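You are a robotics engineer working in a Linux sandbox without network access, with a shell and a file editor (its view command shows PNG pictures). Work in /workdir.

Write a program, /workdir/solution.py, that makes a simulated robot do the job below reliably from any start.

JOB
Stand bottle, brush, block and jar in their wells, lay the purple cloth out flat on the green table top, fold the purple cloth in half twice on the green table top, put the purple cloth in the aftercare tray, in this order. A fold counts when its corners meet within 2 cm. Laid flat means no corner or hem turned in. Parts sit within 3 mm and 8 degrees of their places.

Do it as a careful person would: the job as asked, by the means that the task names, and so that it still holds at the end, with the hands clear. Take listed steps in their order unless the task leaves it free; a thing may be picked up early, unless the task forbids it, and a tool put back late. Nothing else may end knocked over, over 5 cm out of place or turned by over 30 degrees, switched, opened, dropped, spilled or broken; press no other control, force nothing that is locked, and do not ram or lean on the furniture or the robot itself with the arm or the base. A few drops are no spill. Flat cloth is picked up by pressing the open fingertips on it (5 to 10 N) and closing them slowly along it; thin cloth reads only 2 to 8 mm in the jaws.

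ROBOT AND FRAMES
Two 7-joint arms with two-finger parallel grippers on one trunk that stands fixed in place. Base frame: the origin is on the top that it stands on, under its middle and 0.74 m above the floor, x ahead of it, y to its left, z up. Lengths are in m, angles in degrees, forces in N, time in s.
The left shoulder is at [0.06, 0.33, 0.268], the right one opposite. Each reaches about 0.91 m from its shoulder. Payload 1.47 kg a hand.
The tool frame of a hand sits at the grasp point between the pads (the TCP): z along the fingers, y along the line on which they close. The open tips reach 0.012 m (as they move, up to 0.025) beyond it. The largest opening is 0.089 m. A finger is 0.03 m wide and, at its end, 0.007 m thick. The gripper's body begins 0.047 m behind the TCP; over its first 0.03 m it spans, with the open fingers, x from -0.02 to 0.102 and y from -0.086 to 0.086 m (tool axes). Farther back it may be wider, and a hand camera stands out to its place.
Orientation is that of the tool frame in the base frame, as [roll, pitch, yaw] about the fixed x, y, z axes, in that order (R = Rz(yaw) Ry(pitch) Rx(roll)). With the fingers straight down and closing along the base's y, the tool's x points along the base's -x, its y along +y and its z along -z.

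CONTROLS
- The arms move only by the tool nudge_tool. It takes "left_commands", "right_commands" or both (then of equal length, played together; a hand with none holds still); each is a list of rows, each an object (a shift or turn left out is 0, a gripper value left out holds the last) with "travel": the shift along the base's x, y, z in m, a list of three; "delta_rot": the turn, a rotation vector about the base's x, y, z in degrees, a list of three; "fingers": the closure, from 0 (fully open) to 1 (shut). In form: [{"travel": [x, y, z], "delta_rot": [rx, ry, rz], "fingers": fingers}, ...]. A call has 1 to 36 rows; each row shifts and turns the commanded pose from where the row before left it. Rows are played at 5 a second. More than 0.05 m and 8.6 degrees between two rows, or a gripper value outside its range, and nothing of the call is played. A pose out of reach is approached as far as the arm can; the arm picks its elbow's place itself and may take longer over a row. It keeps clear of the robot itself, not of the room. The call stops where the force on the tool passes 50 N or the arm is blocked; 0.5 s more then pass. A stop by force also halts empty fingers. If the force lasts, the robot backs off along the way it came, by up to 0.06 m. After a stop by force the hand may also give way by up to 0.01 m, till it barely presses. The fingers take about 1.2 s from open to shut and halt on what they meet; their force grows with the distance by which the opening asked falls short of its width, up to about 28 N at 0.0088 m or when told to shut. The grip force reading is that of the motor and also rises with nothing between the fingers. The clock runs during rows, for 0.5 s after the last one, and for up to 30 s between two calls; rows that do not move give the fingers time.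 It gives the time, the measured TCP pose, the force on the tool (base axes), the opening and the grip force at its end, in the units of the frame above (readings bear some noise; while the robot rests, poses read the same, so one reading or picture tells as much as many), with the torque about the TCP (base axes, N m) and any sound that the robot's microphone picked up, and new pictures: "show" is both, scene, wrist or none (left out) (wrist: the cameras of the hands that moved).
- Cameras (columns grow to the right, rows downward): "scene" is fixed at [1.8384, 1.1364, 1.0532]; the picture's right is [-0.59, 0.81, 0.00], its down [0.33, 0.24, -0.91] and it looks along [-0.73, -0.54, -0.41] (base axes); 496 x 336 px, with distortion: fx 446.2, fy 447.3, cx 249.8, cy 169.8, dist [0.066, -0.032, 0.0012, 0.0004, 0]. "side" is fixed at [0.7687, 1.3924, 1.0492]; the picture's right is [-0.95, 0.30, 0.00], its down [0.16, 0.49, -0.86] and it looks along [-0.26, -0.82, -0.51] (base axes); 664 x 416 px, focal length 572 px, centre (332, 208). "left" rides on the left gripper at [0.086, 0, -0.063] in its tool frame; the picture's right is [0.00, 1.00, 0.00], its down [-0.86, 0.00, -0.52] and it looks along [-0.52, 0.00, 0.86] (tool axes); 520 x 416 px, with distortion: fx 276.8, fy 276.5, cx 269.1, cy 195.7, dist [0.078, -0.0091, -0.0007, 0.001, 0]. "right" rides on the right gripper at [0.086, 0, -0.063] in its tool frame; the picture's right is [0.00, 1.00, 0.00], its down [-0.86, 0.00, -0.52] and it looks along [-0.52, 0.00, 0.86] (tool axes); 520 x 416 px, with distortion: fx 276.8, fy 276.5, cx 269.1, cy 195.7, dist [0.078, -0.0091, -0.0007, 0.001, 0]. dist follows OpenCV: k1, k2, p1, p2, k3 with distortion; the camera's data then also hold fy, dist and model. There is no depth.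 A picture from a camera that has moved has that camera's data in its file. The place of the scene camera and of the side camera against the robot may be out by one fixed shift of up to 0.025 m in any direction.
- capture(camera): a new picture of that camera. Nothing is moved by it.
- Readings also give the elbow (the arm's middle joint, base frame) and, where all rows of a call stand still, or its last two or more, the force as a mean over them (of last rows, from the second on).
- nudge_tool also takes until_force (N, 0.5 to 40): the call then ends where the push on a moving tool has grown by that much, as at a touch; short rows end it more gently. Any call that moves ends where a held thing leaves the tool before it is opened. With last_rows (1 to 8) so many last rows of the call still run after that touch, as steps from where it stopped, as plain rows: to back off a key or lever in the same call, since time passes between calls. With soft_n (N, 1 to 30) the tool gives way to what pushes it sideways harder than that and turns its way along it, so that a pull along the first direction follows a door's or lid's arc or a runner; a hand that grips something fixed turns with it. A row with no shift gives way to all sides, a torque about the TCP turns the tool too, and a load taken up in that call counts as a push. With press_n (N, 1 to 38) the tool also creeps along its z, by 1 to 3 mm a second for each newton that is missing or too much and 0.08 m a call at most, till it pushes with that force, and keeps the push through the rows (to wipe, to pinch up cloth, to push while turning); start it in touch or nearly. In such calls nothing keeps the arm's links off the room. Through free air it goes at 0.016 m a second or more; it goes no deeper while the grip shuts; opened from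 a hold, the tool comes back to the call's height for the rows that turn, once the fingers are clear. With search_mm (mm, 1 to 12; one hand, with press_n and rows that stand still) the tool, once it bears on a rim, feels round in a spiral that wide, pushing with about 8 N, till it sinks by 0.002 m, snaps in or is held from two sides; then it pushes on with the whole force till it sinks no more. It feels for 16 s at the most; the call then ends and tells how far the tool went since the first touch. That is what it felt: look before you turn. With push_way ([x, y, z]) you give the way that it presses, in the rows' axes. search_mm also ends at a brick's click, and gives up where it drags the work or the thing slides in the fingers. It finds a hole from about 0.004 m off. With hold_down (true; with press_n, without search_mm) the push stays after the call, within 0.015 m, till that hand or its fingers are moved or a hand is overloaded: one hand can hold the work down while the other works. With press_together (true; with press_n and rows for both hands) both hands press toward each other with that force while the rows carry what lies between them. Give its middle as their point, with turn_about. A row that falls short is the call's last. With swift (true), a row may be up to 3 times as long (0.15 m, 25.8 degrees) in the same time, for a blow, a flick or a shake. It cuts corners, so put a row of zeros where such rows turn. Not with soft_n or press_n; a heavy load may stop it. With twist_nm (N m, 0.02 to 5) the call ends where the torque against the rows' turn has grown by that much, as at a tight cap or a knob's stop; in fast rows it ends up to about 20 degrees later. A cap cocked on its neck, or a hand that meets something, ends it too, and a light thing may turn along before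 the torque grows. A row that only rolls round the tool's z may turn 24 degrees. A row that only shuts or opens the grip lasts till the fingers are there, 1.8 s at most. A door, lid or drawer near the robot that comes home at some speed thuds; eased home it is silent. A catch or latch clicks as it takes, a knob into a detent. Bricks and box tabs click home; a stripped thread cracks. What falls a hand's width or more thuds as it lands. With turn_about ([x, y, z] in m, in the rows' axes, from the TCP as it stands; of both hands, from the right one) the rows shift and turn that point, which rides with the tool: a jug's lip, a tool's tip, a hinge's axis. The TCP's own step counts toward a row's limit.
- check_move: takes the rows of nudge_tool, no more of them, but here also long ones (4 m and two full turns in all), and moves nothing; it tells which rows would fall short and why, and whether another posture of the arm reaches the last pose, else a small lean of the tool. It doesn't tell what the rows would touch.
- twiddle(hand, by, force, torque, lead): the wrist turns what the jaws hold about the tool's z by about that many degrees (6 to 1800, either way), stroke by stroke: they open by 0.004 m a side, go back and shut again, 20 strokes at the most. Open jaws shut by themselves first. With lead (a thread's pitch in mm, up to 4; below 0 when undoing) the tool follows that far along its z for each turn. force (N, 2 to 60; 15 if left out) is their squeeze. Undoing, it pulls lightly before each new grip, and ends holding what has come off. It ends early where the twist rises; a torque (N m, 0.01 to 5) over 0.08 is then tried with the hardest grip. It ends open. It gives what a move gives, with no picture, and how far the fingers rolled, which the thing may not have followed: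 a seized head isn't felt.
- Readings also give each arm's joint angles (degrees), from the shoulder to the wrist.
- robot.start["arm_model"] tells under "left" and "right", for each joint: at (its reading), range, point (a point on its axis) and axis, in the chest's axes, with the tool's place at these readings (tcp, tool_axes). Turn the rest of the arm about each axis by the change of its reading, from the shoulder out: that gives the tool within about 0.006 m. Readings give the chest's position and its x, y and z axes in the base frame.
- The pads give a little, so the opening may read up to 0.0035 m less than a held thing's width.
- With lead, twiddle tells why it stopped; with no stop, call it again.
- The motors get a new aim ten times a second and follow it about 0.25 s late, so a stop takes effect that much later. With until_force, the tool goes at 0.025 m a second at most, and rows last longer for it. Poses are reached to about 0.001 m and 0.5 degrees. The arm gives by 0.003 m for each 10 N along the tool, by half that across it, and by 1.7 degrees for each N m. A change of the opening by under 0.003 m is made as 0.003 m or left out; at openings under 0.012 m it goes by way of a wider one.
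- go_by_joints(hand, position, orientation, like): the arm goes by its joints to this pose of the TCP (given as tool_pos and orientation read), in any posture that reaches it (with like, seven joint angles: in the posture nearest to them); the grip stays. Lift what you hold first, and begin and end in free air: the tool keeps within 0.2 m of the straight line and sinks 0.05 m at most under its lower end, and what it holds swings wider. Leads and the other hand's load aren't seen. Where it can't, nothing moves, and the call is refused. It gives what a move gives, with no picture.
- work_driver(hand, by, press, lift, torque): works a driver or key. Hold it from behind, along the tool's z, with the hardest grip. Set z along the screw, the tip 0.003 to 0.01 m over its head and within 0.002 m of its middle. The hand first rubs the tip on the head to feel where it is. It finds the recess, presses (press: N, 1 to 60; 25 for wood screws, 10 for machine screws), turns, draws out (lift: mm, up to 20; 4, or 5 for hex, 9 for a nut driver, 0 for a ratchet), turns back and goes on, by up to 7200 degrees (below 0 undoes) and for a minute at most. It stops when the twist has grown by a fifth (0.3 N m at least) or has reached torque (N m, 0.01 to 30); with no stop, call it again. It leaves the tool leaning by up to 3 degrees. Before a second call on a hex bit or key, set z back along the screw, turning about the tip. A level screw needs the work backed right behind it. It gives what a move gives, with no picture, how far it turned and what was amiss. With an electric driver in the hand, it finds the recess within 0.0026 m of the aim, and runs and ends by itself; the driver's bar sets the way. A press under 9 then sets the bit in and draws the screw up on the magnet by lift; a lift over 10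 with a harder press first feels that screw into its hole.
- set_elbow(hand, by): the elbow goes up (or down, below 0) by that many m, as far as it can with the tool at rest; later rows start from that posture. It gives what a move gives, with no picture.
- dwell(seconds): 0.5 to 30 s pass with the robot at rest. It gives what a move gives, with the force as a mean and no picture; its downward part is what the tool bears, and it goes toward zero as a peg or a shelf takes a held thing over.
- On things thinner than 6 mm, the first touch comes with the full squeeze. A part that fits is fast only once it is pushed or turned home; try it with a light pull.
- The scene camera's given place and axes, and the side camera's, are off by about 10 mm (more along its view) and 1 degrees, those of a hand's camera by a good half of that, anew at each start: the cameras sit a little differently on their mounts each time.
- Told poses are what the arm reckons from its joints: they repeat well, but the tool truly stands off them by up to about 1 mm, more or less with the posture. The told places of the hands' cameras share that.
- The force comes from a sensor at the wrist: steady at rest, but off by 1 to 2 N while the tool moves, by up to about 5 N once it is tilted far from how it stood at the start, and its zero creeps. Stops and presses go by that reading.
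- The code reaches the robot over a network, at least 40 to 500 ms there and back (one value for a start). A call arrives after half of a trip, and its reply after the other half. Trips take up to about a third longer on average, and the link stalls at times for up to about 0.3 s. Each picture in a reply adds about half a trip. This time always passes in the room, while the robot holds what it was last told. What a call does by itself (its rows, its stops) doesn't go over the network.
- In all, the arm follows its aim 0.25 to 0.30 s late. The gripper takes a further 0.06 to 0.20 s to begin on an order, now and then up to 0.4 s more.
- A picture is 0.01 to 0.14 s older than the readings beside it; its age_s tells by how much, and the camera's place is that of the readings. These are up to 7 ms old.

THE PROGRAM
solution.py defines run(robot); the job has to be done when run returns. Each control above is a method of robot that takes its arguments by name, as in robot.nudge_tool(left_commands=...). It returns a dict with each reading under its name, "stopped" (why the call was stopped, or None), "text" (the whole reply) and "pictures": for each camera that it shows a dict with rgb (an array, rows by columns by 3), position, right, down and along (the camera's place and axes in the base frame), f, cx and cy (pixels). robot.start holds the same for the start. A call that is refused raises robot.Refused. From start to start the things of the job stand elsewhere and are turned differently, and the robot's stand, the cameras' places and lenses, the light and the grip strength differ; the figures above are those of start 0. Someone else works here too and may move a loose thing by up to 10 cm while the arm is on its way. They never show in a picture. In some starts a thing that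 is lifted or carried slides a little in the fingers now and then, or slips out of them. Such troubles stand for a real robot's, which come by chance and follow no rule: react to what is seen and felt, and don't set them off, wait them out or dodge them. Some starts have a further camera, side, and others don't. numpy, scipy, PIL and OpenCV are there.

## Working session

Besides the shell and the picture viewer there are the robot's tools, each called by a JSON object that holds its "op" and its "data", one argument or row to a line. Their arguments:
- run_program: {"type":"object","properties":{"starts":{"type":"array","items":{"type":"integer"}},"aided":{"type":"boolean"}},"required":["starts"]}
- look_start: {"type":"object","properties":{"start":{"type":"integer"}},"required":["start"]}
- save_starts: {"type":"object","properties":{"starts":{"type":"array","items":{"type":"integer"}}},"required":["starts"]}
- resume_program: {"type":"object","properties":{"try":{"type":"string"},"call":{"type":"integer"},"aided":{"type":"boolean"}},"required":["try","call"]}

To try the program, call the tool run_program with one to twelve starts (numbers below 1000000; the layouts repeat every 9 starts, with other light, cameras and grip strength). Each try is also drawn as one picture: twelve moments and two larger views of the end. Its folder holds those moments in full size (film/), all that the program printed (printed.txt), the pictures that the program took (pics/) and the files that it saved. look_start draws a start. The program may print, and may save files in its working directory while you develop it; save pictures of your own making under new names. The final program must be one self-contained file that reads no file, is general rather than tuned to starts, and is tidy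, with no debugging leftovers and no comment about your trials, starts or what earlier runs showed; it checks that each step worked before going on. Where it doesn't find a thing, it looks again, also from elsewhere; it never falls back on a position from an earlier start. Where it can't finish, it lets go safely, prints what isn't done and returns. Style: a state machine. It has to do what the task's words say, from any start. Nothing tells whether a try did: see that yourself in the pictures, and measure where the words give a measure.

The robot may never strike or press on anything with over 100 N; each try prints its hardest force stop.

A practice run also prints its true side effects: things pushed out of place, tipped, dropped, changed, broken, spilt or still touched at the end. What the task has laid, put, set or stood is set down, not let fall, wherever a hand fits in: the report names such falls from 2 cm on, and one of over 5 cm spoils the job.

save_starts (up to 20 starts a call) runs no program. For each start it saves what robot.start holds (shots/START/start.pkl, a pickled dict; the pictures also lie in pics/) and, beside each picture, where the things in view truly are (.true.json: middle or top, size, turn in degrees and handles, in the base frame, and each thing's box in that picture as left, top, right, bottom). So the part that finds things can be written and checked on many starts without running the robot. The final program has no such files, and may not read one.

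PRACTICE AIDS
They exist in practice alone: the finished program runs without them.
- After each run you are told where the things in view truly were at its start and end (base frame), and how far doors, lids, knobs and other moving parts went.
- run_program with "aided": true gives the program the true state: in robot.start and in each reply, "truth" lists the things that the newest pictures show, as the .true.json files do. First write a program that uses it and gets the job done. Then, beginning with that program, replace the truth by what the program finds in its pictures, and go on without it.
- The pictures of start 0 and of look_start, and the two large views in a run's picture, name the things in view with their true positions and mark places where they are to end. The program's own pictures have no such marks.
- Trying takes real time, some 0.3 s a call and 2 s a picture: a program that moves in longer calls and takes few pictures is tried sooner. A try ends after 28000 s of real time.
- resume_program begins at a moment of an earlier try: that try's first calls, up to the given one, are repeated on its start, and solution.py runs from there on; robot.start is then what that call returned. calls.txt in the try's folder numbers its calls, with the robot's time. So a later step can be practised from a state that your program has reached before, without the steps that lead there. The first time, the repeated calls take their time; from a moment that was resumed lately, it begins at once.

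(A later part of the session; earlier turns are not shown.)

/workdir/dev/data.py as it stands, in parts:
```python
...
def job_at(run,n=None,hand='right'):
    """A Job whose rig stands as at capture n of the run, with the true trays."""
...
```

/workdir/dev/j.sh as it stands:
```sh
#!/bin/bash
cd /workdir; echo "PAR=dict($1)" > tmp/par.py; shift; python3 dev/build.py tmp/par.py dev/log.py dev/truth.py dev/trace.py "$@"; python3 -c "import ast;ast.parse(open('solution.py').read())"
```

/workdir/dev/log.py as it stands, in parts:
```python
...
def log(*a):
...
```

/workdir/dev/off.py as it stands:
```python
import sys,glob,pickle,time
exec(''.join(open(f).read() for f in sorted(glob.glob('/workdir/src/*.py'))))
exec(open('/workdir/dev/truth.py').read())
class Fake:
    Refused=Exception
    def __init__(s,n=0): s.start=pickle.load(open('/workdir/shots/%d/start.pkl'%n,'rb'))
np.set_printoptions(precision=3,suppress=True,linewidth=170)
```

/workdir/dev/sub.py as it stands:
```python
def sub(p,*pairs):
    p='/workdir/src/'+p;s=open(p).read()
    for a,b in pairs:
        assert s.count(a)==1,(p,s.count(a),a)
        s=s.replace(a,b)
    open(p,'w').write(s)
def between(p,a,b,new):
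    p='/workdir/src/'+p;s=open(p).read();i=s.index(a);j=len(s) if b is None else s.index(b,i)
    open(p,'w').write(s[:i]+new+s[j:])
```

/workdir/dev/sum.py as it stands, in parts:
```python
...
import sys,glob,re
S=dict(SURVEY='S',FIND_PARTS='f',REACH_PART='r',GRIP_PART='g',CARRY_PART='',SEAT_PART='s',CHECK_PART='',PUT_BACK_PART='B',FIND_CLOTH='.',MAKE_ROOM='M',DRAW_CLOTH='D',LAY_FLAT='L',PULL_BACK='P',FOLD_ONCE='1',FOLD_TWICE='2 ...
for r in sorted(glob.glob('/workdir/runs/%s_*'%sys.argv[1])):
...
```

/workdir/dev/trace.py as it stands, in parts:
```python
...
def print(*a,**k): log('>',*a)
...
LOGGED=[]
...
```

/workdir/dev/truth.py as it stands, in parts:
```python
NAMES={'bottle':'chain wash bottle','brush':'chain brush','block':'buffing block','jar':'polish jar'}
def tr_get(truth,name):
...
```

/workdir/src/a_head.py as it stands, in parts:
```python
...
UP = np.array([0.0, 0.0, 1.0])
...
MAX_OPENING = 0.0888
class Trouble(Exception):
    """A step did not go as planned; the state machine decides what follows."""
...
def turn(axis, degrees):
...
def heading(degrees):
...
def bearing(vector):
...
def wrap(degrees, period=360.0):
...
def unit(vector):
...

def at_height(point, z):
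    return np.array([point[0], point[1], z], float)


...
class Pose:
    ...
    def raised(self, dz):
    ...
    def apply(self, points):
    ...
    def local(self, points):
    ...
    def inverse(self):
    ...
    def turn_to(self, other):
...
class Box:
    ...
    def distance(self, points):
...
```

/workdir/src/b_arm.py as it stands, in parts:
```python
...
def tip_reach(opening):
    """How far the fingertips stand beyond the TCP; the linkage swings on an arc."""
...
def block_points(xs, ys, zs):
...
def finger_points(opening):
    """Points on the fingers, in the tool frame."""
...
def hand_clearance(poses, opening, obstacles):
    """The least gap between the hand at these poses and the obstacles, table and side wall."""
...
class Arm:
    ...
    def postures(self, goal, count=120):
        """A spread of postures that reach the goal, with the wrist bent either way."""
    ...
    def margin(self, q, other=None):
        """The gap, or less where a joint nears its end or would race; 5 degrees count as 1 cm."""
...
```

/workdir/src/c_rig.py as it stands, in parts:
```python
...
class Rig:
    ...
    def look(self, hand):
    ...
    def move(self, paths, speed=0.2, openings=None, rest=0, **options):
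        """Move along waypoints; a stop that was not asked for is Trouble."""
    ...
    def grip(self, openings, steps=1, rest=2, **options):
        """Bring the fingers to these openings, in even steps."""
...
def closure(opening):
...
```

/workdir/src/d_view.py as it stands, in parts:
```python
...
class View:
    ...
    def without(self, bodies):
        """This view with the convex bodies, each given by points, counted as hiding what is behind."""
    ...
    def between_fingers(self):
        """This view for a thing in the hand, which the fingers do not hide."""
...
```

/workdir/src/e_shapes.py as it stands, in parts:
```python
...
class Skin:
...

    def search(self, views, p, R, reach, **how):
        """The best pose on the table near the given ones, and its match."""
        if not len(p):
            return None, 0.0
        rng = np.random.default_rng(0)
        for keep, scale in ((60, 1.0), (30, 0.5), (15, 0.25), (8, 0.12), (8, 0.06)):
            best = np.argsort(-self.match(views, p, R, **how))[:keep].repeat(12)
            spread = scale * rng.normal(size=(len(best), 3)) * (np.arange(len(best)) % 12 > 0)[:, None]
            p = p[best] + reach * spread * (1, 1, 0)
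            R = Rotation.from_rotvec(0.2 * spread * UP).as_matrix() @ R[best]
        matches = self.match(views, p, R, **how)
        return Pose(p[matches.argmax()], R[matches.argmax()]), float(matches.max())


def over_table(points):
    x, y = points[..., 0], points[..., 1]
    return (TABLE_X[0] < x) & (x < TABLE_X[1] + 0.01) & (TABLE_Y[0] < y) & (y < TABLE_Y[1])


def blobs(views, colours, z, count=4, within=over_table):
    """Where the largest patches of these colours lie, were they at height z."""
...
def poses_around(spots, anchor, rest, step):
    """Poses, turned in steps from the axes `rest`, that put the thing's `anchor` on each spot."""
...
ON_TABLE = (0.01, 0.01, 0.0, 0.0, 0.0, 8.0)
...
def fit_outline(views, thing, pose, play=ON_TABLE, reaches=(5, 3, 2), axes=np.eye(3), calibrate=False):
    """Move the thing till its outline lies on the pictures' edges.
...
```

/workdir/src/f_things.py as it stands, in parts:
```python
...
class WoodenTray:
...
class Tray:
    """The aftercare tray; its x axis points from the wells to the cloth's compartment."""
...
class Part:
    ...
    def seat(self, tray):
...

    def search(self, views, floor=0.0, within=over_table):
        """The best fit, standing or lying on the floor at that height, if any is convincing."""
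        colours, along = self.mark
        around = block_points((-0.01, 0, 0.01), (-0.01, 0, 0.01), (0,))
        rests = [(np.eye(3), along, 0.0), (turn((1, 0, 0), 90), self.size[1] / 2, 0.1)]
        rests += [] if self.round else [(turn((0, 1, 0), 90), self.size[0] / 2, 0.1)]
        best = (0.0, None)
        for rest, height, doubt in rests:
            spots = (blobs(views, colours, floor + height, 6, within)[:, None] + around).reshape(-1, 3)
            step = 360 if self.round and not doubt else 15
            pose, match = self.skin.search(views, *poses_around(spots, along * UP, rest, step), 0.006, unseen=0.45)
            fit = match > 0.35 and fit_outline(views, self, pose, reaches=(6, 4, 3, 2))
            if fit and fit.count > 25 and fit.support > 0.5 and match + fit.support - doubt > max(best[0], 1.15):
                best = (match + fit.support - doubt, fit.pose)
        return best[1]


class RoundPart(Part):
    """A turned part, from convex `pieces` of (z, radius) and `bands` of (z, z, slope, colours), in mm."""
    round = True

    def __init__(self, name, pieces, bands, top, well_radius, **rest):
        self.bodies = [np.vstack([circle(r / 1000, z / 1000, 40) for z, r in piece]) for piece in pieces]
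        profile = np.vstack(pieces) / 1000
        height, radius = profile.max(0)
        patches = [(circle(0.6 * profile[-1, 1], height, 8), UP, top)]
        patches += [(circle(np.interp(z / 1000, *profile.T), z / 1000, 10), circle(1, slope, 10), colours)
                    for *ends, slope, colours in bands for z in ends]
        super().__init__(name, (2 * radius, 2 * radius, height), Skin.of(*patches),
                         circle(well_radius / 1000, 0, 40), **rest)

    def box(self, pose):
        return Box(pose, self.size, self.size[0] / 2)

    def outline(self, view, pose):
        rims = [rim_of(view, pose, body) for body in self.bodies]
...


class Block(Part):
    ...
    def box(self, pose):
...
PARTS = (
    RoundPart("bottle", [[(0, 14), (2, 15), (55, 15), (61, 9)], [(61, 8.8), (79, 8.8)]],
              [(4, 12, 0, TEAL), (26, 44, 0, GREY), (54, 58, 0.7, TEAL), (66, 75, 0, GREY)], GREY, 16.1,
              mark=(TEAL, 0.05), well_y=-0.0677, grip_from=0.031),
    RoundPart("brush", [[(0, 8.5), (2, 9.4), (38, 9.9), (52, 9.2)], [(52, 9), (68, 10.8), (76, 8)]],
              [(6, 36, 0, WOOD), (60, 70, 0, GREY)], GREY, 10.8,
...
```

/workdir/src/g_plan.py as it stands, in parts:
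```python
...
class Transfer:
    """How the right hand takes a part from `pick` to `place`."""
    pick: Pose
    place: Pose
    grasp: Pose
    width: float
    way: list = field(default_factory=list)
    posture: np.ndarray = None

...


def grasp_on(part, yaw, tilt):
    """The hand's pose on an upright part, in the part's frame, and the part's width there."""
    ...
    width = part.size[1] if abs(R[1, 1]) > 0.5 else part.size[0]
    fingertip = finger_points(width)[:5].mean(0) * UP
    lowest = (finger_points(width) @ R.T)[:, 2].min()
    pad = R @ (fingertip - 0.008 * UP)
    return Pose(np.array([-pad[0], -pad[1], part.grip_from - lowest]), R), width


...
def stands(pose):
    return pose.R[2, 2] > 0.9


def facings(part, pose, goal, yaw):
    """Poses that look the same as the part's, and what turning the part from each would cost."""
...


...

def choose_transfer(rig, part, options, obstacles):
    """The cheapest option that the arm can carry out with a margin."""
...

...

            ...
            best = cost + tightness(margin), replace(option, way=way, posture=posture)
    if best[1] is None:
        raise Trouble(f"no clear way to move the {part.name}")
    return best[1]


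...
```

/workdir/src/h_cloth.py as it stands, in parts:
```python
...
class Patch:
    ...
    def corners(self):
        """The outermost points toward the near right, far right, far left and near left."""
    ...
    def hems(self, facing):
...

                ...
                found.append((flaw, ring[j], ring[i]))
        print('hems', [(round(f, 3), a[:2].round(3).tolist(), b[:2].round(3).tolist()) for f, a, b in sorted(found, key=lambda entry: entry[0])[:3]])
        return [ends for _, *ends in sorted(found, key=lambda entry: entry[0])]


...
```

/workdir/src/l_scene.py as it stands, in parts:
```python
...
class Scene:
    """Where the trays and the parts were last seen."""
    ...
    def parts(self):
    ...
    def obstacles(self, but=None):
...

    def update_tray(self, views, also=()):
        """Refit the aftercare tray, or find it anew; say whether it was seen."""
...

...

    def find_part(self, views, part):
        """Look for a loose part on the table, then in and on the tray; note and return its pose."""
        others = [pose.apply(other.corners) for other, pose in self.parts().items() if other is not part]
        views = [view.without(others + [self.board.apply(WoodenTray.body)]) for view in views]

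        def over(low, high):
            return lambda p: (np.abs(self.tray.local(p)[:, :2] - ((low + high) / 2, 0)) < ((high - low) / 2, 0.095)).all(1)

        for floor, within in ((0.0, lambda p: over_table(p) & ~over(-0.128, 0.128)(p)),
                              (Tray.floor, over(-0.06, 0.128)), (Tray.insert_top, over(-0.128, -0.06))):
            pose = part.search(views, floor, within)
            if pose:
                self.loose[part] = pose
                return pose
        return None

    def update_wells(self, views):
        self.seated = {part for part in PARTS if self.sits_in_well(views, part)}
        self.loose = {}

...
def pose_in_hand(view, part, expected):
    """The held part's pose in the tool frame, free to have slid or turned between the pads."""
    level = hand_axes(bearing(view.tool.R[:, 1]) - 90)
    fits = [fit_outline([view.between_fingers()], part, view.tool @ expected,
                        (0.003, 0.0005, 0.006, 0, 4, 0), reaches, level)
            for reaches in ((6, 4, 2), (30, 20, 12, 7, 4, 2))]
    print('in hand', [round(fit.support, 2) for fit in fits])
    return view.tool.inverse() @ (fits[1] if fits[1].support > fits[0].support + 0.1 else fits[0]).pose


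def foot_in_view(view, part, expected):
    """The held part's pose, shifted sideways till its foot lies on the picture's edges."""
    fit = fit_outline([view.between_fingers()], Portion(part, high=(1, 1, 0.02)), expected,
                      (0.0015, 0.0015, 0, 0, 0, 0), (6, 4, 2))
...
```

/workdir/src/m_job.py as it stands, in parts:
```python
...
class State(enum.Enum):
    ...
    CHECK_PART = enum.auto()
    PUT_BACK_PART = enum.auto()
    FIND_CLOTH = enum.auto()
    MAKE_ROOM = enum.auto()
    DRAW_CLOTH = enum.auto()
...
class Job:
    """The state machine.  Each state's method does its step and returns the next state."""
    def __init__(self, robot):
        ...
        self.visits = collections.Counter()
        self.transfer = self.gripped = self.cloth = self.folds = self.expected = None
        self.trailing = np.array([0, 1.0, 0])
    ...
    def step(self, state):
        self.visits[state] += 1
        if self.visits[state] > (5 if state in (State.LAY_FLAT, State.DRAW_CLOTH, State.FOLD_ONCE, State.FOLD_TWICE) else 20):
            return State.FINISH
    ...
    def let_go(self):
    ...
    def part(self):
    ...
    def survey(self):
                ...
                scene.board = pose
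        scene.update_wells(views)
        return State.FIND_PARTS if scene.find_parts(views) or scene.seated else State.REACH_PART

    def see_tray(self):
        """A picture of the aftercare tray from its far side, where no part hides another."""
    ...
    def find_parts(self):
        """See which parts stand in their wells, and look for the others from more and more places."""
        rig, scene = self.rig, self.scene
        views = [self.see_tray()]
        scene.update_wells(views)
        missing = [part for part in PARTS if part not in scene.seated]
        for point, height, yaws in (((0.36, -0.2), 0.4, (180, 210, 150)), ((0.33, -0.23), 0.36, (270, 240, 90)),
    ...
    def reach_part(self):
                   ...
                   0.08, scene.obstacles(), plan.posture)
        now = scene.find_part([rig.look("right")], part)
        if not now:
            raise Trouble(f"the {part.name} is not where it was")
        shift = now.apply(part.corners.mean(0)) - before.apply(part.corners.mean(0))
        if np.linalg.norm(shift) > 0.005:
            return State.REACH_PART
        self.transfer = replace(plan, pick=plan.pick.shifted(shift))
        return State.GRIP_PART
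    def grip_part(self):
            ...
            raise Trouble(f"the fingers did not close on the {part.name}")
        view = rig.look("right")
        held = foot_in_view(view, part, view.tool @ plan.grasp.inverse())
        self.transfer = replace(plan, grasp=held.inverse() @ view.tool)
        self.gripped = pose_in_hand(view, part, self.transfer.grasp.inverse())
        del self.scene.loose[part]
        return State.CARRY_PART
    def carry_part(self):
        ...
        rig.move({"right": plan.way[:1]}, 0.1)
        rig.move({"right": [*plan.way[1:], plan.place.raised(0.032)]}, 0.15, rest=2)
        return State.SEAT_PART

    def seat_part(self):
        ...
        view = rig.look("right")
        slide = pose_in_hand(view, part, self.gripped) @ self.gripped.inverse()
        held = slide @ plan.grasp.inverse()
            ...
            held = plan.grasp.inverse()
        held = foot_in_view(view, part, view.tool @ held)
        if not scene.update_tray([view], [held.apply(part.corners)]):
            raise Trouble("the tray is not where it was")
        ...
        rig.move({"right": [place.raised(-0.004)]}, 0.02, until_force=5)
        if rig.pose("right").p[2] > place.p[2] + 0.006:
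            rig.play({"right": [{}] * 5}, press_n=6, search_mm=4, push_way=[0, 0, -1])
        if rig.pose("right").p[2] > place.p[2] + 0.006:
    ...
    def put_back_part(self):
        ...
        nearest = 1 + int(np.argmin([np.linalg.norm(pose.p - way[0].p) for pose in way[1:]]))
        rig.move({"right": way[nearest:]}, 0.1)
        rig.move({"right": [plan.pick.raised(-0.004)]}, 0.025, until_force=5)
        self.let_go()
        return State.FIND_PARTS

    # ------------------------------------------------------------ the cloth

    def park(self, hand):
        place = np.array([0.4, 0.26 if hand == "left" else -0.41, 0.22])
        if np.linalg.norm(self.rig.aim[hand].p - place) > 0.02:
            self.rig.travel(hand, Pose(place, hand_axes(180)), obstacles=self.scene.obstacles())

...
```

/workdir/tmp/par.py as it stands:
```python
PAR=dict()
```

```bash
cd /workdir && cat > tmp/e.py <<'E'
exec(open('/workdir/dev/sub.py').read())
between('e_shapes.py','    def search(self, views, p, R, reach, **how):','def over_table','''    def search(self, views, p, R, reach, level=True, **how):
        """The best pose near the given ones, and its match; with `level`, at their height and tilt."""
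        if not len(p):
            return None, 0.0
        rng = np.random.default_rng(0)
        play = np.array([reach, reach, 0, 0, 0, 0.2] if level else [reach] * 3 + [0.2] * 3)
        for keep, scale in ((60, 1.0), (30, 0.5), (15, 0.25), (8, 0.12), (8, 0.06)):
            for _ in range(1 if level else 3):
                best = np.argsort(-self.match(views, p, R, **how))[:keep].repeat(12)
                spread = scale * play * rng.normal(size=(len(best), 6)) * (np.arange(len(best)) % 12 > 0)[:, None]
                p, R = p[best] + spread[:, :3], Rotation.from_rotvec(spread[:, 3:]).as_matrix() @ R[best]
        matches = self.match(views, p, R, **how)
        return Pose(p[matches.argmax()], R[matches.argmax()]), float(matches.max())


''')
between('f_things.py','    def search(self, views, floor=0.0, within=over_table):','class RoundPart','''    def middle(self, pose):
        return pose.apply(self.size[2] / 2 * UP)

    def search(self, views, floor, within):
        """The merit and pose of the best fit, standing or lying on the floor at that height."""
        colours, along = self.mark
        around = block_points((-0.01, 0, 0.01), (-0.01, 0, 0.01), (0,))
        rests = [(np.eye(3), along, 0.0), (turn((1, 0, 0), 90), self.size[1] / 2, 0.1)]
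        rests += [] if self.round else [(turn((0, 1, 0), 90), self.size[0] / 2, 0.1)]
        found = []
        for rest, height, doubt in rests:
            spots = (blobs(views, colours, floor + height, 6, within)[:, None] + around).reshape(-1, 3)
            step = 360 if self.round and not doubt else 15
            pose, match = self.skin.search(views, *poses_around(spots, along * UP, rest, step), 0.006, unseen=0.45)
            found.append(self.rated(views, pose, match - doubt, ON_TABLE))
        return max(found, key=first)

    def search_leaning(self, views):
        """The same for any attitude; it takes views from two places."""
        colours, along = self.mark
        spots = np.vstack([blobs(views, colours, z, 3) for z in (0.01, 0.025, 0.04, 0.055)])
        rests = [turn(axis, tilt) for axis in np.eye(3)[:1 if self.round else 2] for tilt in (10, 35, 60, 85, 110)]
        p, R = map(np.vstack, zip(*(poses_around(spots, along * UP, rest, 20) for rest in rests)))
        pose, match = self.skin.search(views, p, R, 0.006, level=False, unseen=0.45)
        return self.rated(views, pose, match - 0.2, (0.004, 0.004, 0.004, 6, 6, 6))

    def rated(self, views, pose, match, play):
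        """The merit of a likely pose, 0 if it does not convince, and that pose refined."""
        fit = match > 0.3 and fit_outline(views, self, pose, play, (6, 4, 3, 2))
        if fit and fit.count > 25 and fit.support > 0.5 and match + fit.support > 1.15:
            return match + fit.support, fit.pose
        return 0.0, None


''')
sub('a_head.py',("def at_height(","def first(entry):\n    return entry[0]\n\n\ndef at_height("))
between('l_scene.py','    def find_part(self, views, part):','    def update_wells','''    def find_part(self, views, part):
        """Look for a loose part on the table, in and on the tray, and leaning; note and return its pose."""
        others = [pose.apply(other.corners) for other, pose in self.parts().items() if other is not part]
        views = [view.without(others + [self.board.apply(WoodenTray.body)]) for view in views]

        def over(low, high):
            return lambda p: (np.abs(self.tray.local(p)[:, :2] - ((low + high) / 2, 0)) < ((high - low) / 2, 0.095)).all(1)

        best = part.search(views, 0.0, lambda p: over_table(p) & ~over(-0.128, 0.128)(p))
        if not (best[0] > 1.4 and stands(best[1])):
            best = max(best, part.search(views, Tray.floor, over(-0.06, 0.128)),
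                       part.search(views, Tray.insert_top, over(-0.128, -0.06)),
                       part.search_leaning(views) if len(views) > 1 else best, key=first)
        print('found', part.name, best[0], best[1] and (part.middle(best[1]), best[1].R[:, 2]))
        if best[1]:
            self.loose[part] = best[1]
        return best[1]

''')
sub('l_scene.py',("""    print('in hand', [round(fit.support, 2) for fit in fits])
    return view.tool.inverse() @ (fits[1] if fits[1].support > fits[0].support + 0.1 else fits[0]).pose
""","""    print('in hand', [round(fit.support, 2) for fit in fits])
    best = fits[1] if fits[1].support > fits[0].support + 0.1 else fits[0]
    return view.tool.inverse() @ best.pose if best.support > 0.62 else expected
"""))
sub('g_plan.py',("""    width: float
""","""    width: float
    into_well: bool
"""),
("""    fingertip = finger_points(width)[:5].mean(0) * UP
    lowest = (finger_points(width) @ R.T)[:, 2].min()
    pad = R @ (fingertip - 0.008 * UP)
""","""    lowest, pad = (finger_points(width) @ R.T)[:, 2].min(), R @ pad_point(width)
"""),
("def grasp_on(","""def pad_point(width):
    return (tip_reach(width) - 0.008) * UP


def grasp_on("""),
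("    return pose.R[2, 2] > 0.9\n","    return pose.R[2, 2] > 0.98\n"))
between('g_plan.py','def facings(','def choose_transfer','''def gap_round(pose, opening, obstacles):
    return hand_clearance([pose, pose.raised(0.03)], opening, obstacles)


def seating_options(part, pose, goal, obstacles):
    """Transfers of a standing part into its well, each with its cost."""
    if part.round:
        facings = [Pose(pose.p, turn(UP, spin) @ goal.R) for spin in (0, -20, 20, -45, 45, -70, 70, -90, 90)]
    else:
        facings = [pose, pose @ Pose(0 * UP, turn(UP, 180))]
    for yaw, tilt in itertools.product(range(0, 360, 15 if part.round else 90), (0, -15, 15, -30, 30, 42)):
        grasp, width = grasp_on(part, yaw, tilt)
        place_gap = gap_round(goal @ grasp, width + 0.008, obstacles)
        for facing in facings if place_gap > 0.002 else ():
            pick_gap = gap_round(facing @ grasp, width + 0.016, obstacles)
            if pick_gap > 0.002:
                cost = (abs(tilt + 3) / 30 + np.linalg.norm(facing.turn_to(goal)) / 120 + abs(wrap(yaw - 240)) / 400
                        + 60 * max(0, 0.014 - pick_gap) + 150 * max(0, 0.012 - place_gap))
                yield cost, Transfer(facing @ grasp, goal @ grasp, grasp, width, True)


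def grips_on(part, pose):
    """Hand poses that shut on the part, in whatever attitude it is, along a level line; with its width there."""
    axis = pose.R[:, 2]
    if not part.round:
        lines = list(zip(pose.R.T, part.size))
    elif stands(pose):
        lines = [(heading(angle), part.size[0]) for angle in range(0, 180, 30)]
    else:
        lines = [(unit(np.cross(axis, UP)), part.size[0]), (axis, part.size[2])]
    for (line, width), side, tilt, along in itertools.product(
            lines, (1, -1), (0, 25, -25, 48, 56), (0, 0.012, -0.012)):
        if abs(line[2]) < 0.6:
            y = side * line
            z = turn(y, -tilt) @ unit(y * y[2] - UP)
            R = np.column_stack([np.cross(y, z), y, z])
            pick = Pose(part.middle(pose) + along * np.cross(y, np.cross(axis, y)) - R @ pad_point(width), R)
            yield pick.raised(max(0, 0.002 - pick.apply(finger_points(width))[:, 2].min())), width


def tipped(R, axis, to):
    """The axes R, turned the shortest way so that `axis` comes to point along `to`."""
    return Rotation.align_vectors([to], [axis])[0].as_matrix() @ R


def resting_places(part, pose, spot):
    """Poses on the table at the spot, with their costs: upright, or else lying with its top toward the arm."""
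    def resting(R):
        middle = R @ (part.size[2] / 2 * UP)
        return Pose(spot - at_height(middle, (part.corners @ R.T)[:, 2].min()), R)

    upright = tipped(pose.R, pose.R[:, 2], UP)
    yield from ((0, resting(turn(UP, yaw) @ upright)) for yaw in range(0, 360, 30))
    if not part.round:
        yield from ((0, resting(turn(UP, yaw) @ tipped(pose.R, pose.R[:, 2], -UP))) for yaw in range(0, 360, 30))
    if not stands(pose):
        across = pose.R[:, np.abs(pose.R[2, :2]).argmin()]
        level = tipped(pose.R, across, unit(across * (1, 1, 0)))
        level = tipped(level, level[:, 2], unit(level[:, 2] * (1, 1, 0)))
        for angle in range(-90, 91, 30):
            yield 4 + abs(angle) / 30, resting(turn(UP, 190 + angle - bearing(level[:, 2])) @ level)


def staging_options(part, pose, obstacles):
    """Transfers of a part that has fallen, or stands hemmed in, to a free spot on the table."""
    spots = block_points(np.arange(0.26, 0.47, 0.02), np.arange(-0.26, 0.01, 0.02), (0,))
    room = np.min([box.distance(spots) for box in obstacles], 0)
    spot = spots[(np.minimum(room, 0.1) - 0.2 * np.linalg.norm(spots - (0.38, -0.14, 0), axis=1)).argmax()]
    goals = list(resting_places(part, pose, spot))
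    for pick, width in grips_on(part, pose):
        pick_gap, grasp = gap_round(pick, min(width + 0.016, MAX_OPENING), obstacles), pose.inverse() @ pick
        off_centre = np.linalg.norm(pick.apply(pad_point(width)) - part.middle(pose))
        for cost, goal in goals if pick_gap > 0.001 else ():
            place = goal @ grasp
            if place.R[2, 2] < -0.5 and abs(place.R[2, 1]) < 0.3 and place.apply(finger_points(width))[:, 2].min() > 0:
                place_gap = gap_round(place, width + 0.012, obstacles)
                if place_gap > 0.003:
                    yield (cost + 40 * off_centre + 20 * width + np.linalg.norm(pick.turn_to(place)) / 120
                           + 100 * max(0, 0.008 - pick_gap) + 60 * max(0, 0.015 - place_gap),
                           Transfer(pick, place, grasp, width, False))


def plan_transfer(rig, part, pose, goal, obstacles):
    """Choose a grasp and an arm posture that take the part to its well or, failing that, to a better place."""
    plan = (stands(pose) and choose_transfer(rig, part, seating_options(part, pose, goal, obstacles), obstacles)
            or choose_transfer(rig, part, staging_options(part, pose, obstacles), obstacles))
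    if not plan:
        raise Trouble(f"no clear way to move the {part.name}")
    return plan


''')
sub('g_plan.py',("""    if best[1] is None:
        raise Trouble(f"no clear way to move the {part.name}")
    return best[1]
""","""    return best[1]
"""))
E
python3 tmp/e.py && grep -n "first" src/*.py | grep -v "key=first" | cut -c1-140
```

```text
src/a_head.py:59:def first(entry):
src/a_head.py:107:    """The poses after the first on a polyline, at most a step apart."""
src/c_rig.py:44:        for first in range(0, length, 36):
src/c_rig.py:45:            chunk = {h: (r + [{}] * length)[first:min(first + 36, length)] for h, r in rows.items()}
src/c_rig.py:107:        """The posture at the first pose from which the others are best followed, and its margin."""
src/c_rig.py:175:        """Take both hands to the start of the first pair of paths that suits the arms, and return it."""
src/c_rig.py:243:        """Look down on a point, from the first of the yaws that the arm can take with ease."""
src/e_shapes.py:176:    """Find the thing and the camera's place on its mount together, from several first guesses."""
src/g_plan.py:41:    first, last = raised_to(start, 0.04), raised_to(end, 0.04)
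src/g_plan.py:42:    enough = min(0.01, room([first, first]) - 0.001, room([last, last]) - 0.001)
src/g_plan.py:43:    middle = first.toward(last, 0.5)
src/g_plan.py:44:    ways = [[first, last]] + [[first, middle.shifted(reach * heading(angle)), last]
src/g_plan.py:47:    return next((way for way in ways if room(way) > enough), [first, *over, last])
src/h_cloth.py:77:        """Pairs of corners with a whole side of the cloth between them, the likeliest first.
src/h_cloth.py:80:        Going from the first corner to the second, the cloth lies on the right.
src/i_fold.py:13:def bar_paths(bars, first, yaws):
src/i_fold.py:16:    The hand `first` has the end from which the bearing runs; the roll points the fingers to its right.
src/i_fold.py:18:    second = HANDS[1 - HANDS.index(first)]
src/i_fold.py:22:            for hand, end, yaw in zip((first, second), (-1, 1), yaws)}
src/i_fold.py:25:def ways_to_hold(bars, firsts=("left",)):
src/i_fold.py:27:    return (bar_paths(bars, first, yaws) for first in firsts for yaws in ((180, 180), (0, 180), (180, 0), (0, 0)))
src/l_scene.py:79:        """Find the loose parts, those of unique colour first; return the ones not seen."""
```

```bash
cd /workdir && sed -i 's/key=first/key=rating/; s/key=lambda entry: entry\[0\]/key=rating/g; s/^def first(entry):/def rating(entry):/' src/*.py && cat > tmp/e.py <<'E'
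exec(open('/workdir/dev/sub.py').read())
sub('l_scene.py',("fits = [fit_outline([view.between_fingers()], part,","fits = [fit_outline([view], part,"),
("fit = fit_outline([view.between_fingers()], Portion","fit = fit_outline([view], Portion"),
("    def update_tray(","""    def of_held(self, view, part):
        \"\"\"The view as it shows a part in the hand: only parts that stand before it hide it.\"\"\"
        def away(pose):
            return np.linalg.norm((pose.p - view.pose.p)[:2])

        return view.between_fingers().without([pose.apply(other.corners) for other, pose in self.parts().items()
                                               if other is not part and away(pose) < away(view.tool)])

    def update_tray("""))
sub('m_job.py',("    PUT_BACK_PART = enum.auto()\n","    PUT_BACK_PART = enum.auto()\n    SET_DOWN_PART = enum.auto()\n"),
("""        self.transfer = self.gripped""","""        self.views = []
        self.transfer = self.gripped"""),
("""        scene.update_wells(views)
        return State.FIND_PARTS if scene.find_parts(views) or scene.seated else State.REACH_PART
""","""        scene.update_wells(views)
        self.views = views
        return State.FIND_PARTS if scene.find_parts(views) or scene.seated else State.REACH_PART
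"""),
("""        views = [self.see_tray()]
        scene.update_wells(views)
""","""        self.views = views = [self.see_tray()]
        scene.update_wells(views)
"""),
("""        now = scene.find_part([rig.look("right")], part)
        if not now:
            raise Trouble(f"the {part.name} is not where it was")
        shift = now.apply(part.corners.mean(0)) - before.apply(part.corners.mean(0))
        if np.linalg.norm(shift) > 0.005:
            return State.REACH_PART
""","""        now = scene.find_part([rig.look("right")] + ([] if plan.into_well else self.views), part)
        if not now:
            raise Trouble(f"the {part.name} is not where it was")
        shift = part.middle(now) - part.middle(before)
        if np.linalg.norm(shift) > 0.005 or abs(now.R[:, 2] @ before.R[:, 2]) < 0.99:
            return State.REACH_PART
"""),
("""        view = rig.look("right")
        held = foot_in_view(view, part, view.tool @ plan.grasp.inverse())
        self.transfer = replace(plan, grasp=held.inverse() @ view.tool)
        self.gripped = pose_in_hand(view, part, self.transfer.grasp.inverse())
""","""        if plan.into_well:
            view = self.scene.of_held(rig.look("right"), part)
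            held = foot_in_view(view, part, view.tool @ plan.grasp.inverse())
            self.transfer = replace(plan, grasp=held.inverse() @ view.tool)
            self.gripped = pose_in_hand(view, part, self.transfer.grasp.inverse())
"""),
("""        rig.move({"right": [*plan.way[1:], plan.place.raised(0.032)]}, 0.15, rest=2)
        return State.SEAT_PART
""","""        rig.move({"right": [*plan.way[1:], plan.place.raised(0.032)]}, 0.15, rest=2)
        return State.SEAT_PART if plan.into_well else State.SET_DOWN_PART
"""),
("""        slide = pose_in_hand(view, part, self.gripped) @""","""        slide = pose_in_hand(scene.of_held(view, part), part, self.gripped) @"""),
("""        held = foot_in_view(view, part, view.tool @ held)
""","""        held = foot_in_view(scene.of_held(view, part), part, view.tool @ held)
"""),
("""        if rig.pose("right").p[2] > place.p[2] + 0.006:
            rig.move({"right": [place.raised(0.032)]}""","""        if rig.pose("right").p[2] > place.p[2] + 0.012:
            rig.move({"right": [place.raised(0.032)]}"""),
("""        rig.move({"right": way[nearest:]}, 0.1)
        rig.move({"right": [plan.pick.raised(-0.004)]}, 0.025, until_force=5)
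        self.let_go()
        return State.FIND_PARTS
""","""        rig.move({"right": way[nearest:]}, 0.1)
        self.transfer = replace(plan, place=plan.pick)
        return State.SET_DOWN_PART

    def set_down_part(self):
        rig, plan = self.rig, self.transfer
        rig.move({"right": [plan.place.raised(-0.006)]}, 0.025, until_force=3)
        rig.grip({"right": plan.width + 0.012}, steps=3)
        rig.move({"right": [rig.aim["right"].raised(0.09)]}, 0.08)
        return State.FIND_PARTS
"""))
E
python3 tmp/e.py && cat > dev/t_l1.py <<'E'
# offline: staging plans for lying parts at random places
exec(open('/workdir/dev/data.py').read())
rng=np.random.default_rng(int(sys.argv[1]))
j=job_at('074_start47',18);j.scene.seated=set()
for k in range(10):
    part=PARTS[k%4];j.scene.seated=set(PARTS[:k%4]);j.scene.loose={p:Pose(np.array([0.26+0.07*i,-0.13,0]),np.eye(3)) for i,p in enumerate(PARTS) if i>k%4}
    rest=turn((1,0,0),90) if part.round or rng.random()<0.5 else turn((0,1,0),90)
    R=turn(UP,rng.uniform(0,360))@rest;c=np.array([rng.uniform(0.2,0.48),rng.uniform(-0.25,-0.19),0])
    pose=Pose(c-at_height(R@(part.size[2]/2*UP),(part.corners@R.T)[:,2].min()),R);t=time.time()
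    try:
        p=plan_transfer(j.rig,part,pose,part.seat(j.scene.tray),j.scene.obstacles(part));g=p.place@p.grasp.inverse()
        print(part.name,c[:2],round(bearing(R[:,2])),'->',g.p,g.R[:,2],'w',p.width,'tilts',np.degrees(np.arccos([-p.pick.R[2,2],-p.place.R[2,2]])).round(),'%.1fs'%(time.time()-t))
    except Trouble as e: print(part.name,c[:2],round(bearing(R[:,2])),e,'%.1fs'%(time.time()-t))
E
python3 dev/t_l1.py 0 2>&1 | grep -v hems
```

```text
/workdir/dev/t_l1.py:12: RuntimeWarning: invalid value encountered in arccos
  print(part.name,c[:2],round(bearing(R[:,2])),'->',g.p,g.R[:,2],'w',p.width,'tilts',np.degrees(np.arccos([-p.pick.R[2,2],-p.place.R[2,2]])).round(),'%.1fs'%(time.time()-t))
bottle [ 0.276 -0.248] 139 -> [ 0.299 -0.053  0.015] [-0.985 -0.174  0.   ] w 0.03 tilts [0. 0.] 0.6s
brush [ 0.428 -0.195] -84 -> [ 0.317 -0.133  0.011] [-0.985 -0.174 -0.   ] w 0.0216 tilts [0. 0.] 0.4s
block [ 0.352 -0.194] -97 -> [ 0.37  -0.135  0.015] [-0.985 -0.174  0.   ] w 0.016 tilts [0. 0.] 0.5s
jar [ 0.201 -0.199] -156 -> [ 0.401 -0.136  0.02 ] [-0.985 -0.174  0.   ] w 0.040799999999999996 tilts [0. 0.] 0.8s
bottle [ 0.404 -0.239] -78 -> [ 0.299 -0.053  0.015] [-0.985 -0.174  0.   ] w 0.03 tilts [0. 0.] 1.4s
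brush [ 0.352 -0.232] -139 -> [ 0.317 -0.133  0.011] [-0.985 -0.174  0.   ] w 0.0216 tilts [0. 0.] 0.4s
block [ 0.235 -0.21 ] -80 -> [ 0.37  -0.135  0.008] [-0.985 -0.174 -0.   ] w 0.03 tilts [25. 25.] 1.1s
jar [ 0.372 -0.227] 143 -> [ 0.401 -0.136  0.02 ] [-0.985 -0.174  0.   ] w 0.040799999999999996 tilts [0. 0.] 0.4s
bottle [ 0.475 -0.209] -91 -> [ 0.299 -0.053  0.015] [-0.985 -0.174 -0.   ] w 0.03 tilts [0. 0.] 0.5s
brush [ 0.393 -0.227] 144 -> [ 0.317 -0.133  0.011] [-0.985 -0.174 -0.   ] w 0.0216 tilts [ 0. nan] 0.4s
```

```bash
cd /workdir && sed -i 's/z = turn(y, -tilt) @/z = turn(y, tilt) @/' src/g_plan.py && python3 dev/t_l1.py 0 2>&1 | grep -v -E "hems|Warn|print" | cut -c1-120;  python3 dev/t_l1.py 1 2>&1 | grep -v -E "hems|Warn|print" | cut -c1-120
```

```text
bottle [ 0.276 -0.248] 139 -> [ 0.26 -0.06  0.  ] [-0. -0.  1.] w 0.03 tilts [48. 42.] 5.5s
brush [ 0.428 -0.195] -84 -> [ 0.28 -0.14  0.  ] [0. 0. 1.] w 0.0216 tilts [48. 42.] 0.5s
block [ 0.352 -0.194] -97 -> [ 0.34 -0.14  0.  ] [-0.  0.  1.] w 0.016 tilts [48. 42.] 0.8s
jar [ 0.201 -0.199] -156 -> [ 0.401 -0.136  0.02 ] [-0.985 -0.174  0.   ] w 0.040799999999999996 tilts [0. 0.] 6.9s
bottle [ 0.404 -0.239] -78 -> [ 0.26 -0.06  0.  ] [0. 0. 1.] w 0.03 tilts [48. 42.] 2.9s
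brush [ 0.352 -0.232] -139 -> [ 0.317 -0.133  0.011] [-0.985 -0.174  0.   ] w 0.0216 tilts [0. 0.] 5.3s
block [ 0.235 -0.21 ] -80 -> [ 0.34 -0.14  0.06] [-0.  0. -1.] w 0.03 tilts [48. 42.] 2.3s
jar [ 0.372 -0.227] 143 -> [ 0.38 -0.14  0.  ] [-0.  0.  1.] w 0.040799999999999996 tilts [48. 42.] 0.9s
bottle [ 0.475 -0.209] -91 -> [ 0.26 -0.06  0.  ] [-0. -0.  1.] w 0.03 tilts [48. 42.] 1.0s
brush [ 0.393 -0.227] 144 -> [ 0.28 -0.14 -0.  ] [0. 0. 1.] w 0.0216 tilts [48. 42.] 0.6s
bottle [ 0.466 -0.241] 94 -> [ 0.299 -0.053  0.015] [-0.985 -0.174  0.   ] w 0.03 tilts [0. 0.] 0.5s
brush [ 0.287 -0.225] -108 -> [ 0.28 -0.14  0.  ] [0. 0. 1.] w 0.0216 tilts [48. 42.] 4.8s
block [ 0.354 -0.248] 147 -> [ 0.34 -0.14 -0.  ] [ 0. -0.  1.] w 0.016 tilts [48. 42.] 2.2s
jar [ 0.351 -0.23 ] -179 -> [ 0.401 -0.136  0.02 ] [-0.985 -0.174 -0.   ] w 0.040799999999999996 tilts [0. 0.] 6.5s
bottle [ 0.285 -0.223] -166 -> [ 0.299 -0.053  0.015] [-0.985 -0.174 -0.   ] w 0.03 tilts [0. 0.] 8.3s
brush [ 0.313 -0.238] -42 -> [ 0.28 -0.14  0.  ] [ 0. -0.  1.] w 0.0216 tilts [48. 42.] 0.8s
block [ 0.279 -0.221] -180 -> [ 0.34 -0.14  0.06] [ 0. -0. -1.] w 0.03 tilts [48. 42.] 3.9s
jar [ 0.469 -0.207] -97 -> [ 0.38 -0.14  0.  ] [ 0. -0.  1.] w 0.040799999999999996 tilts [48. 42.] 0.9s
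bottle [ 0.278 -0.24 ] 105 -> [ 0.26 -0.06  0.  ] [-0. -0.  1.] w 0.03 tilts [48. 42.] 3.6s
brush [ 0.344 -0.243] -101 -> [ 0.28 -0.14  0.  ] [-0.  0.  1.] w 0.0216 tilts [48. 42.] 0.4s
```

```bash
cd /workdir && cat > dev/t_l2.py <<'E'
exec(open('/workdir/dev/data.py').read())
j=job_at('074_start47',18);part=PARTS[0];arm=j.rig.arms['right']
for c in ((0.28,-0.06),(0.28,-0.2),(0.38,-0.06),(0.38,-0.2),(0.46,-0.06),(0.46,-0.2)):
    o=[]
    for a in range(-180,180,30):
        R=turn(UP,a+90)@turn((1,0,0),90);pose=Pose(np.array([*c,0.015])-R@(0.04*UP),R)
        m=max([np.max(arm.margin(arm.postures(p,60)),initial=-0.001) for p,w in grips_on(part,pose) if w<0.05 and 0.6<-p.R[:,2]@pose.R[:,2]<0.8 and p.R[2,0]>0 and abs((p.apply(pad_point(w))-part.middle(pose))@pose.R[:,2])<0.003])
        o.append('%d:%d'%(a,m*1000))
    print(c,*o)
E
python3 dev/t_l2.py | grep -v hems
```

```text
(0.28, -0.06) -180:29 -150:28 -120:12 -90:29 -60:29 -30:29 0:29 30:29 60:29 90:29 120:29 150:28
(0.28, -0.2) -180:-1 -150:-1 -120:1 -90:29 -60:29 -30:28 0:29 30:29 60:29 90:29 120:29 150:25
(0.38, -0.06) -180:29 -150:29 -120:29 -90:29 -60:29 -30:29 0:29 30:29 60:29 90:29 120:29 150:29
(0.38, -0.2) -180:27 -150:20 -120:29 -90:29 -60:29 -30:29 0:29 30:29 60:29 90:29 120:29 150:29
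(0.46, -0.06) -180:29 -150:29 -120:29 -90:29 -60:29 -30:29 0:29 30:25 60:29 90:29 120:29 150:29
(0.46, -0.2) -180:29 -150:29 -120:29 -90:29 -60:29 -30:29 0:29 30:29 60:29 90:29 120:29 150:29
```

```bash
cd /workdir && cat > tmp/e.py <<'E'
exec(open('/workdir/dev/sub.py').read())
sub('g_plan.py',("turn(UP, 190 + angle - bearing(level[:, 2]))","turn(UP, 20 + angle - bearing(level[:, 2]))"),
("upright, or else lying with its top toward the arm.","upright, or else lying with its top turned from the arm."))
E
python3 tmp/e.py && cat > dev/drop.py <<'E'
# practice only: let each part fall once, somewhere on its way
_carry_part=Job.carry_part;DROPPED=set()
def carry_part(self):
    rig,plan=self.rig,self.transfer
    if self.part in DROPPED or not plan.into_well: return _carry_part(self)
    DROPPED.add(self.part);rng=np.random.default_rng(int(abs(plan.pick.p[0])*1e7)%100000)
    rig.move({"right": plan.way[:1]}, 0.1)
    rows=rig.rows({"right": [*plan.way[1:], plan.place.raised(0.032)]}, 0.15)['right']
    k=int(rng.integers(1,max(2,len(rows)-2)));rows[k]['fingers']=closure(plan.width+0.012)
    rig.play({'right':rows[:k+4]+[{}]*4});rig.robot.capture(camera='right')
    raise Trouble('dropped on purpose')
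Job.carry_part=carry_part
_find=Scene.find_part
def find_part(self,views,part):
    r=_find(self,views,part);t=LOGGED[0].truth and tr_get(LOGGED[0].truth,NAMES[part.name])
    if t and (not r or t['tilt'] or not stands(r)): log('> TRUE',part.name,t['centre'],'tilt',t['tilt'],'yaw',t['yaw'],'| err',r and ((part.middle(r)-t['centre'])*1000).round(1),r and round(float(np.degrees(np.arccos(np.clip(r.R[2,2],-1,1))))),len(views))
    return r
Scene.find_part=find_part
E
sed -i "s/PUT_BACK_PART='B',/PUT_BACK_PART='B',SET_DOWN_PART='d',/" dev/sum.py; dev/j.sh "stop=('FIND_CLOTH',)" dev/drop.py; sed -i 's/ else 20)/ else 30)/' src/m_job.py;  dev/j.sh "stop=('FIND_CLOTH',)" dev/drop.py
```

```text
(no output)
```

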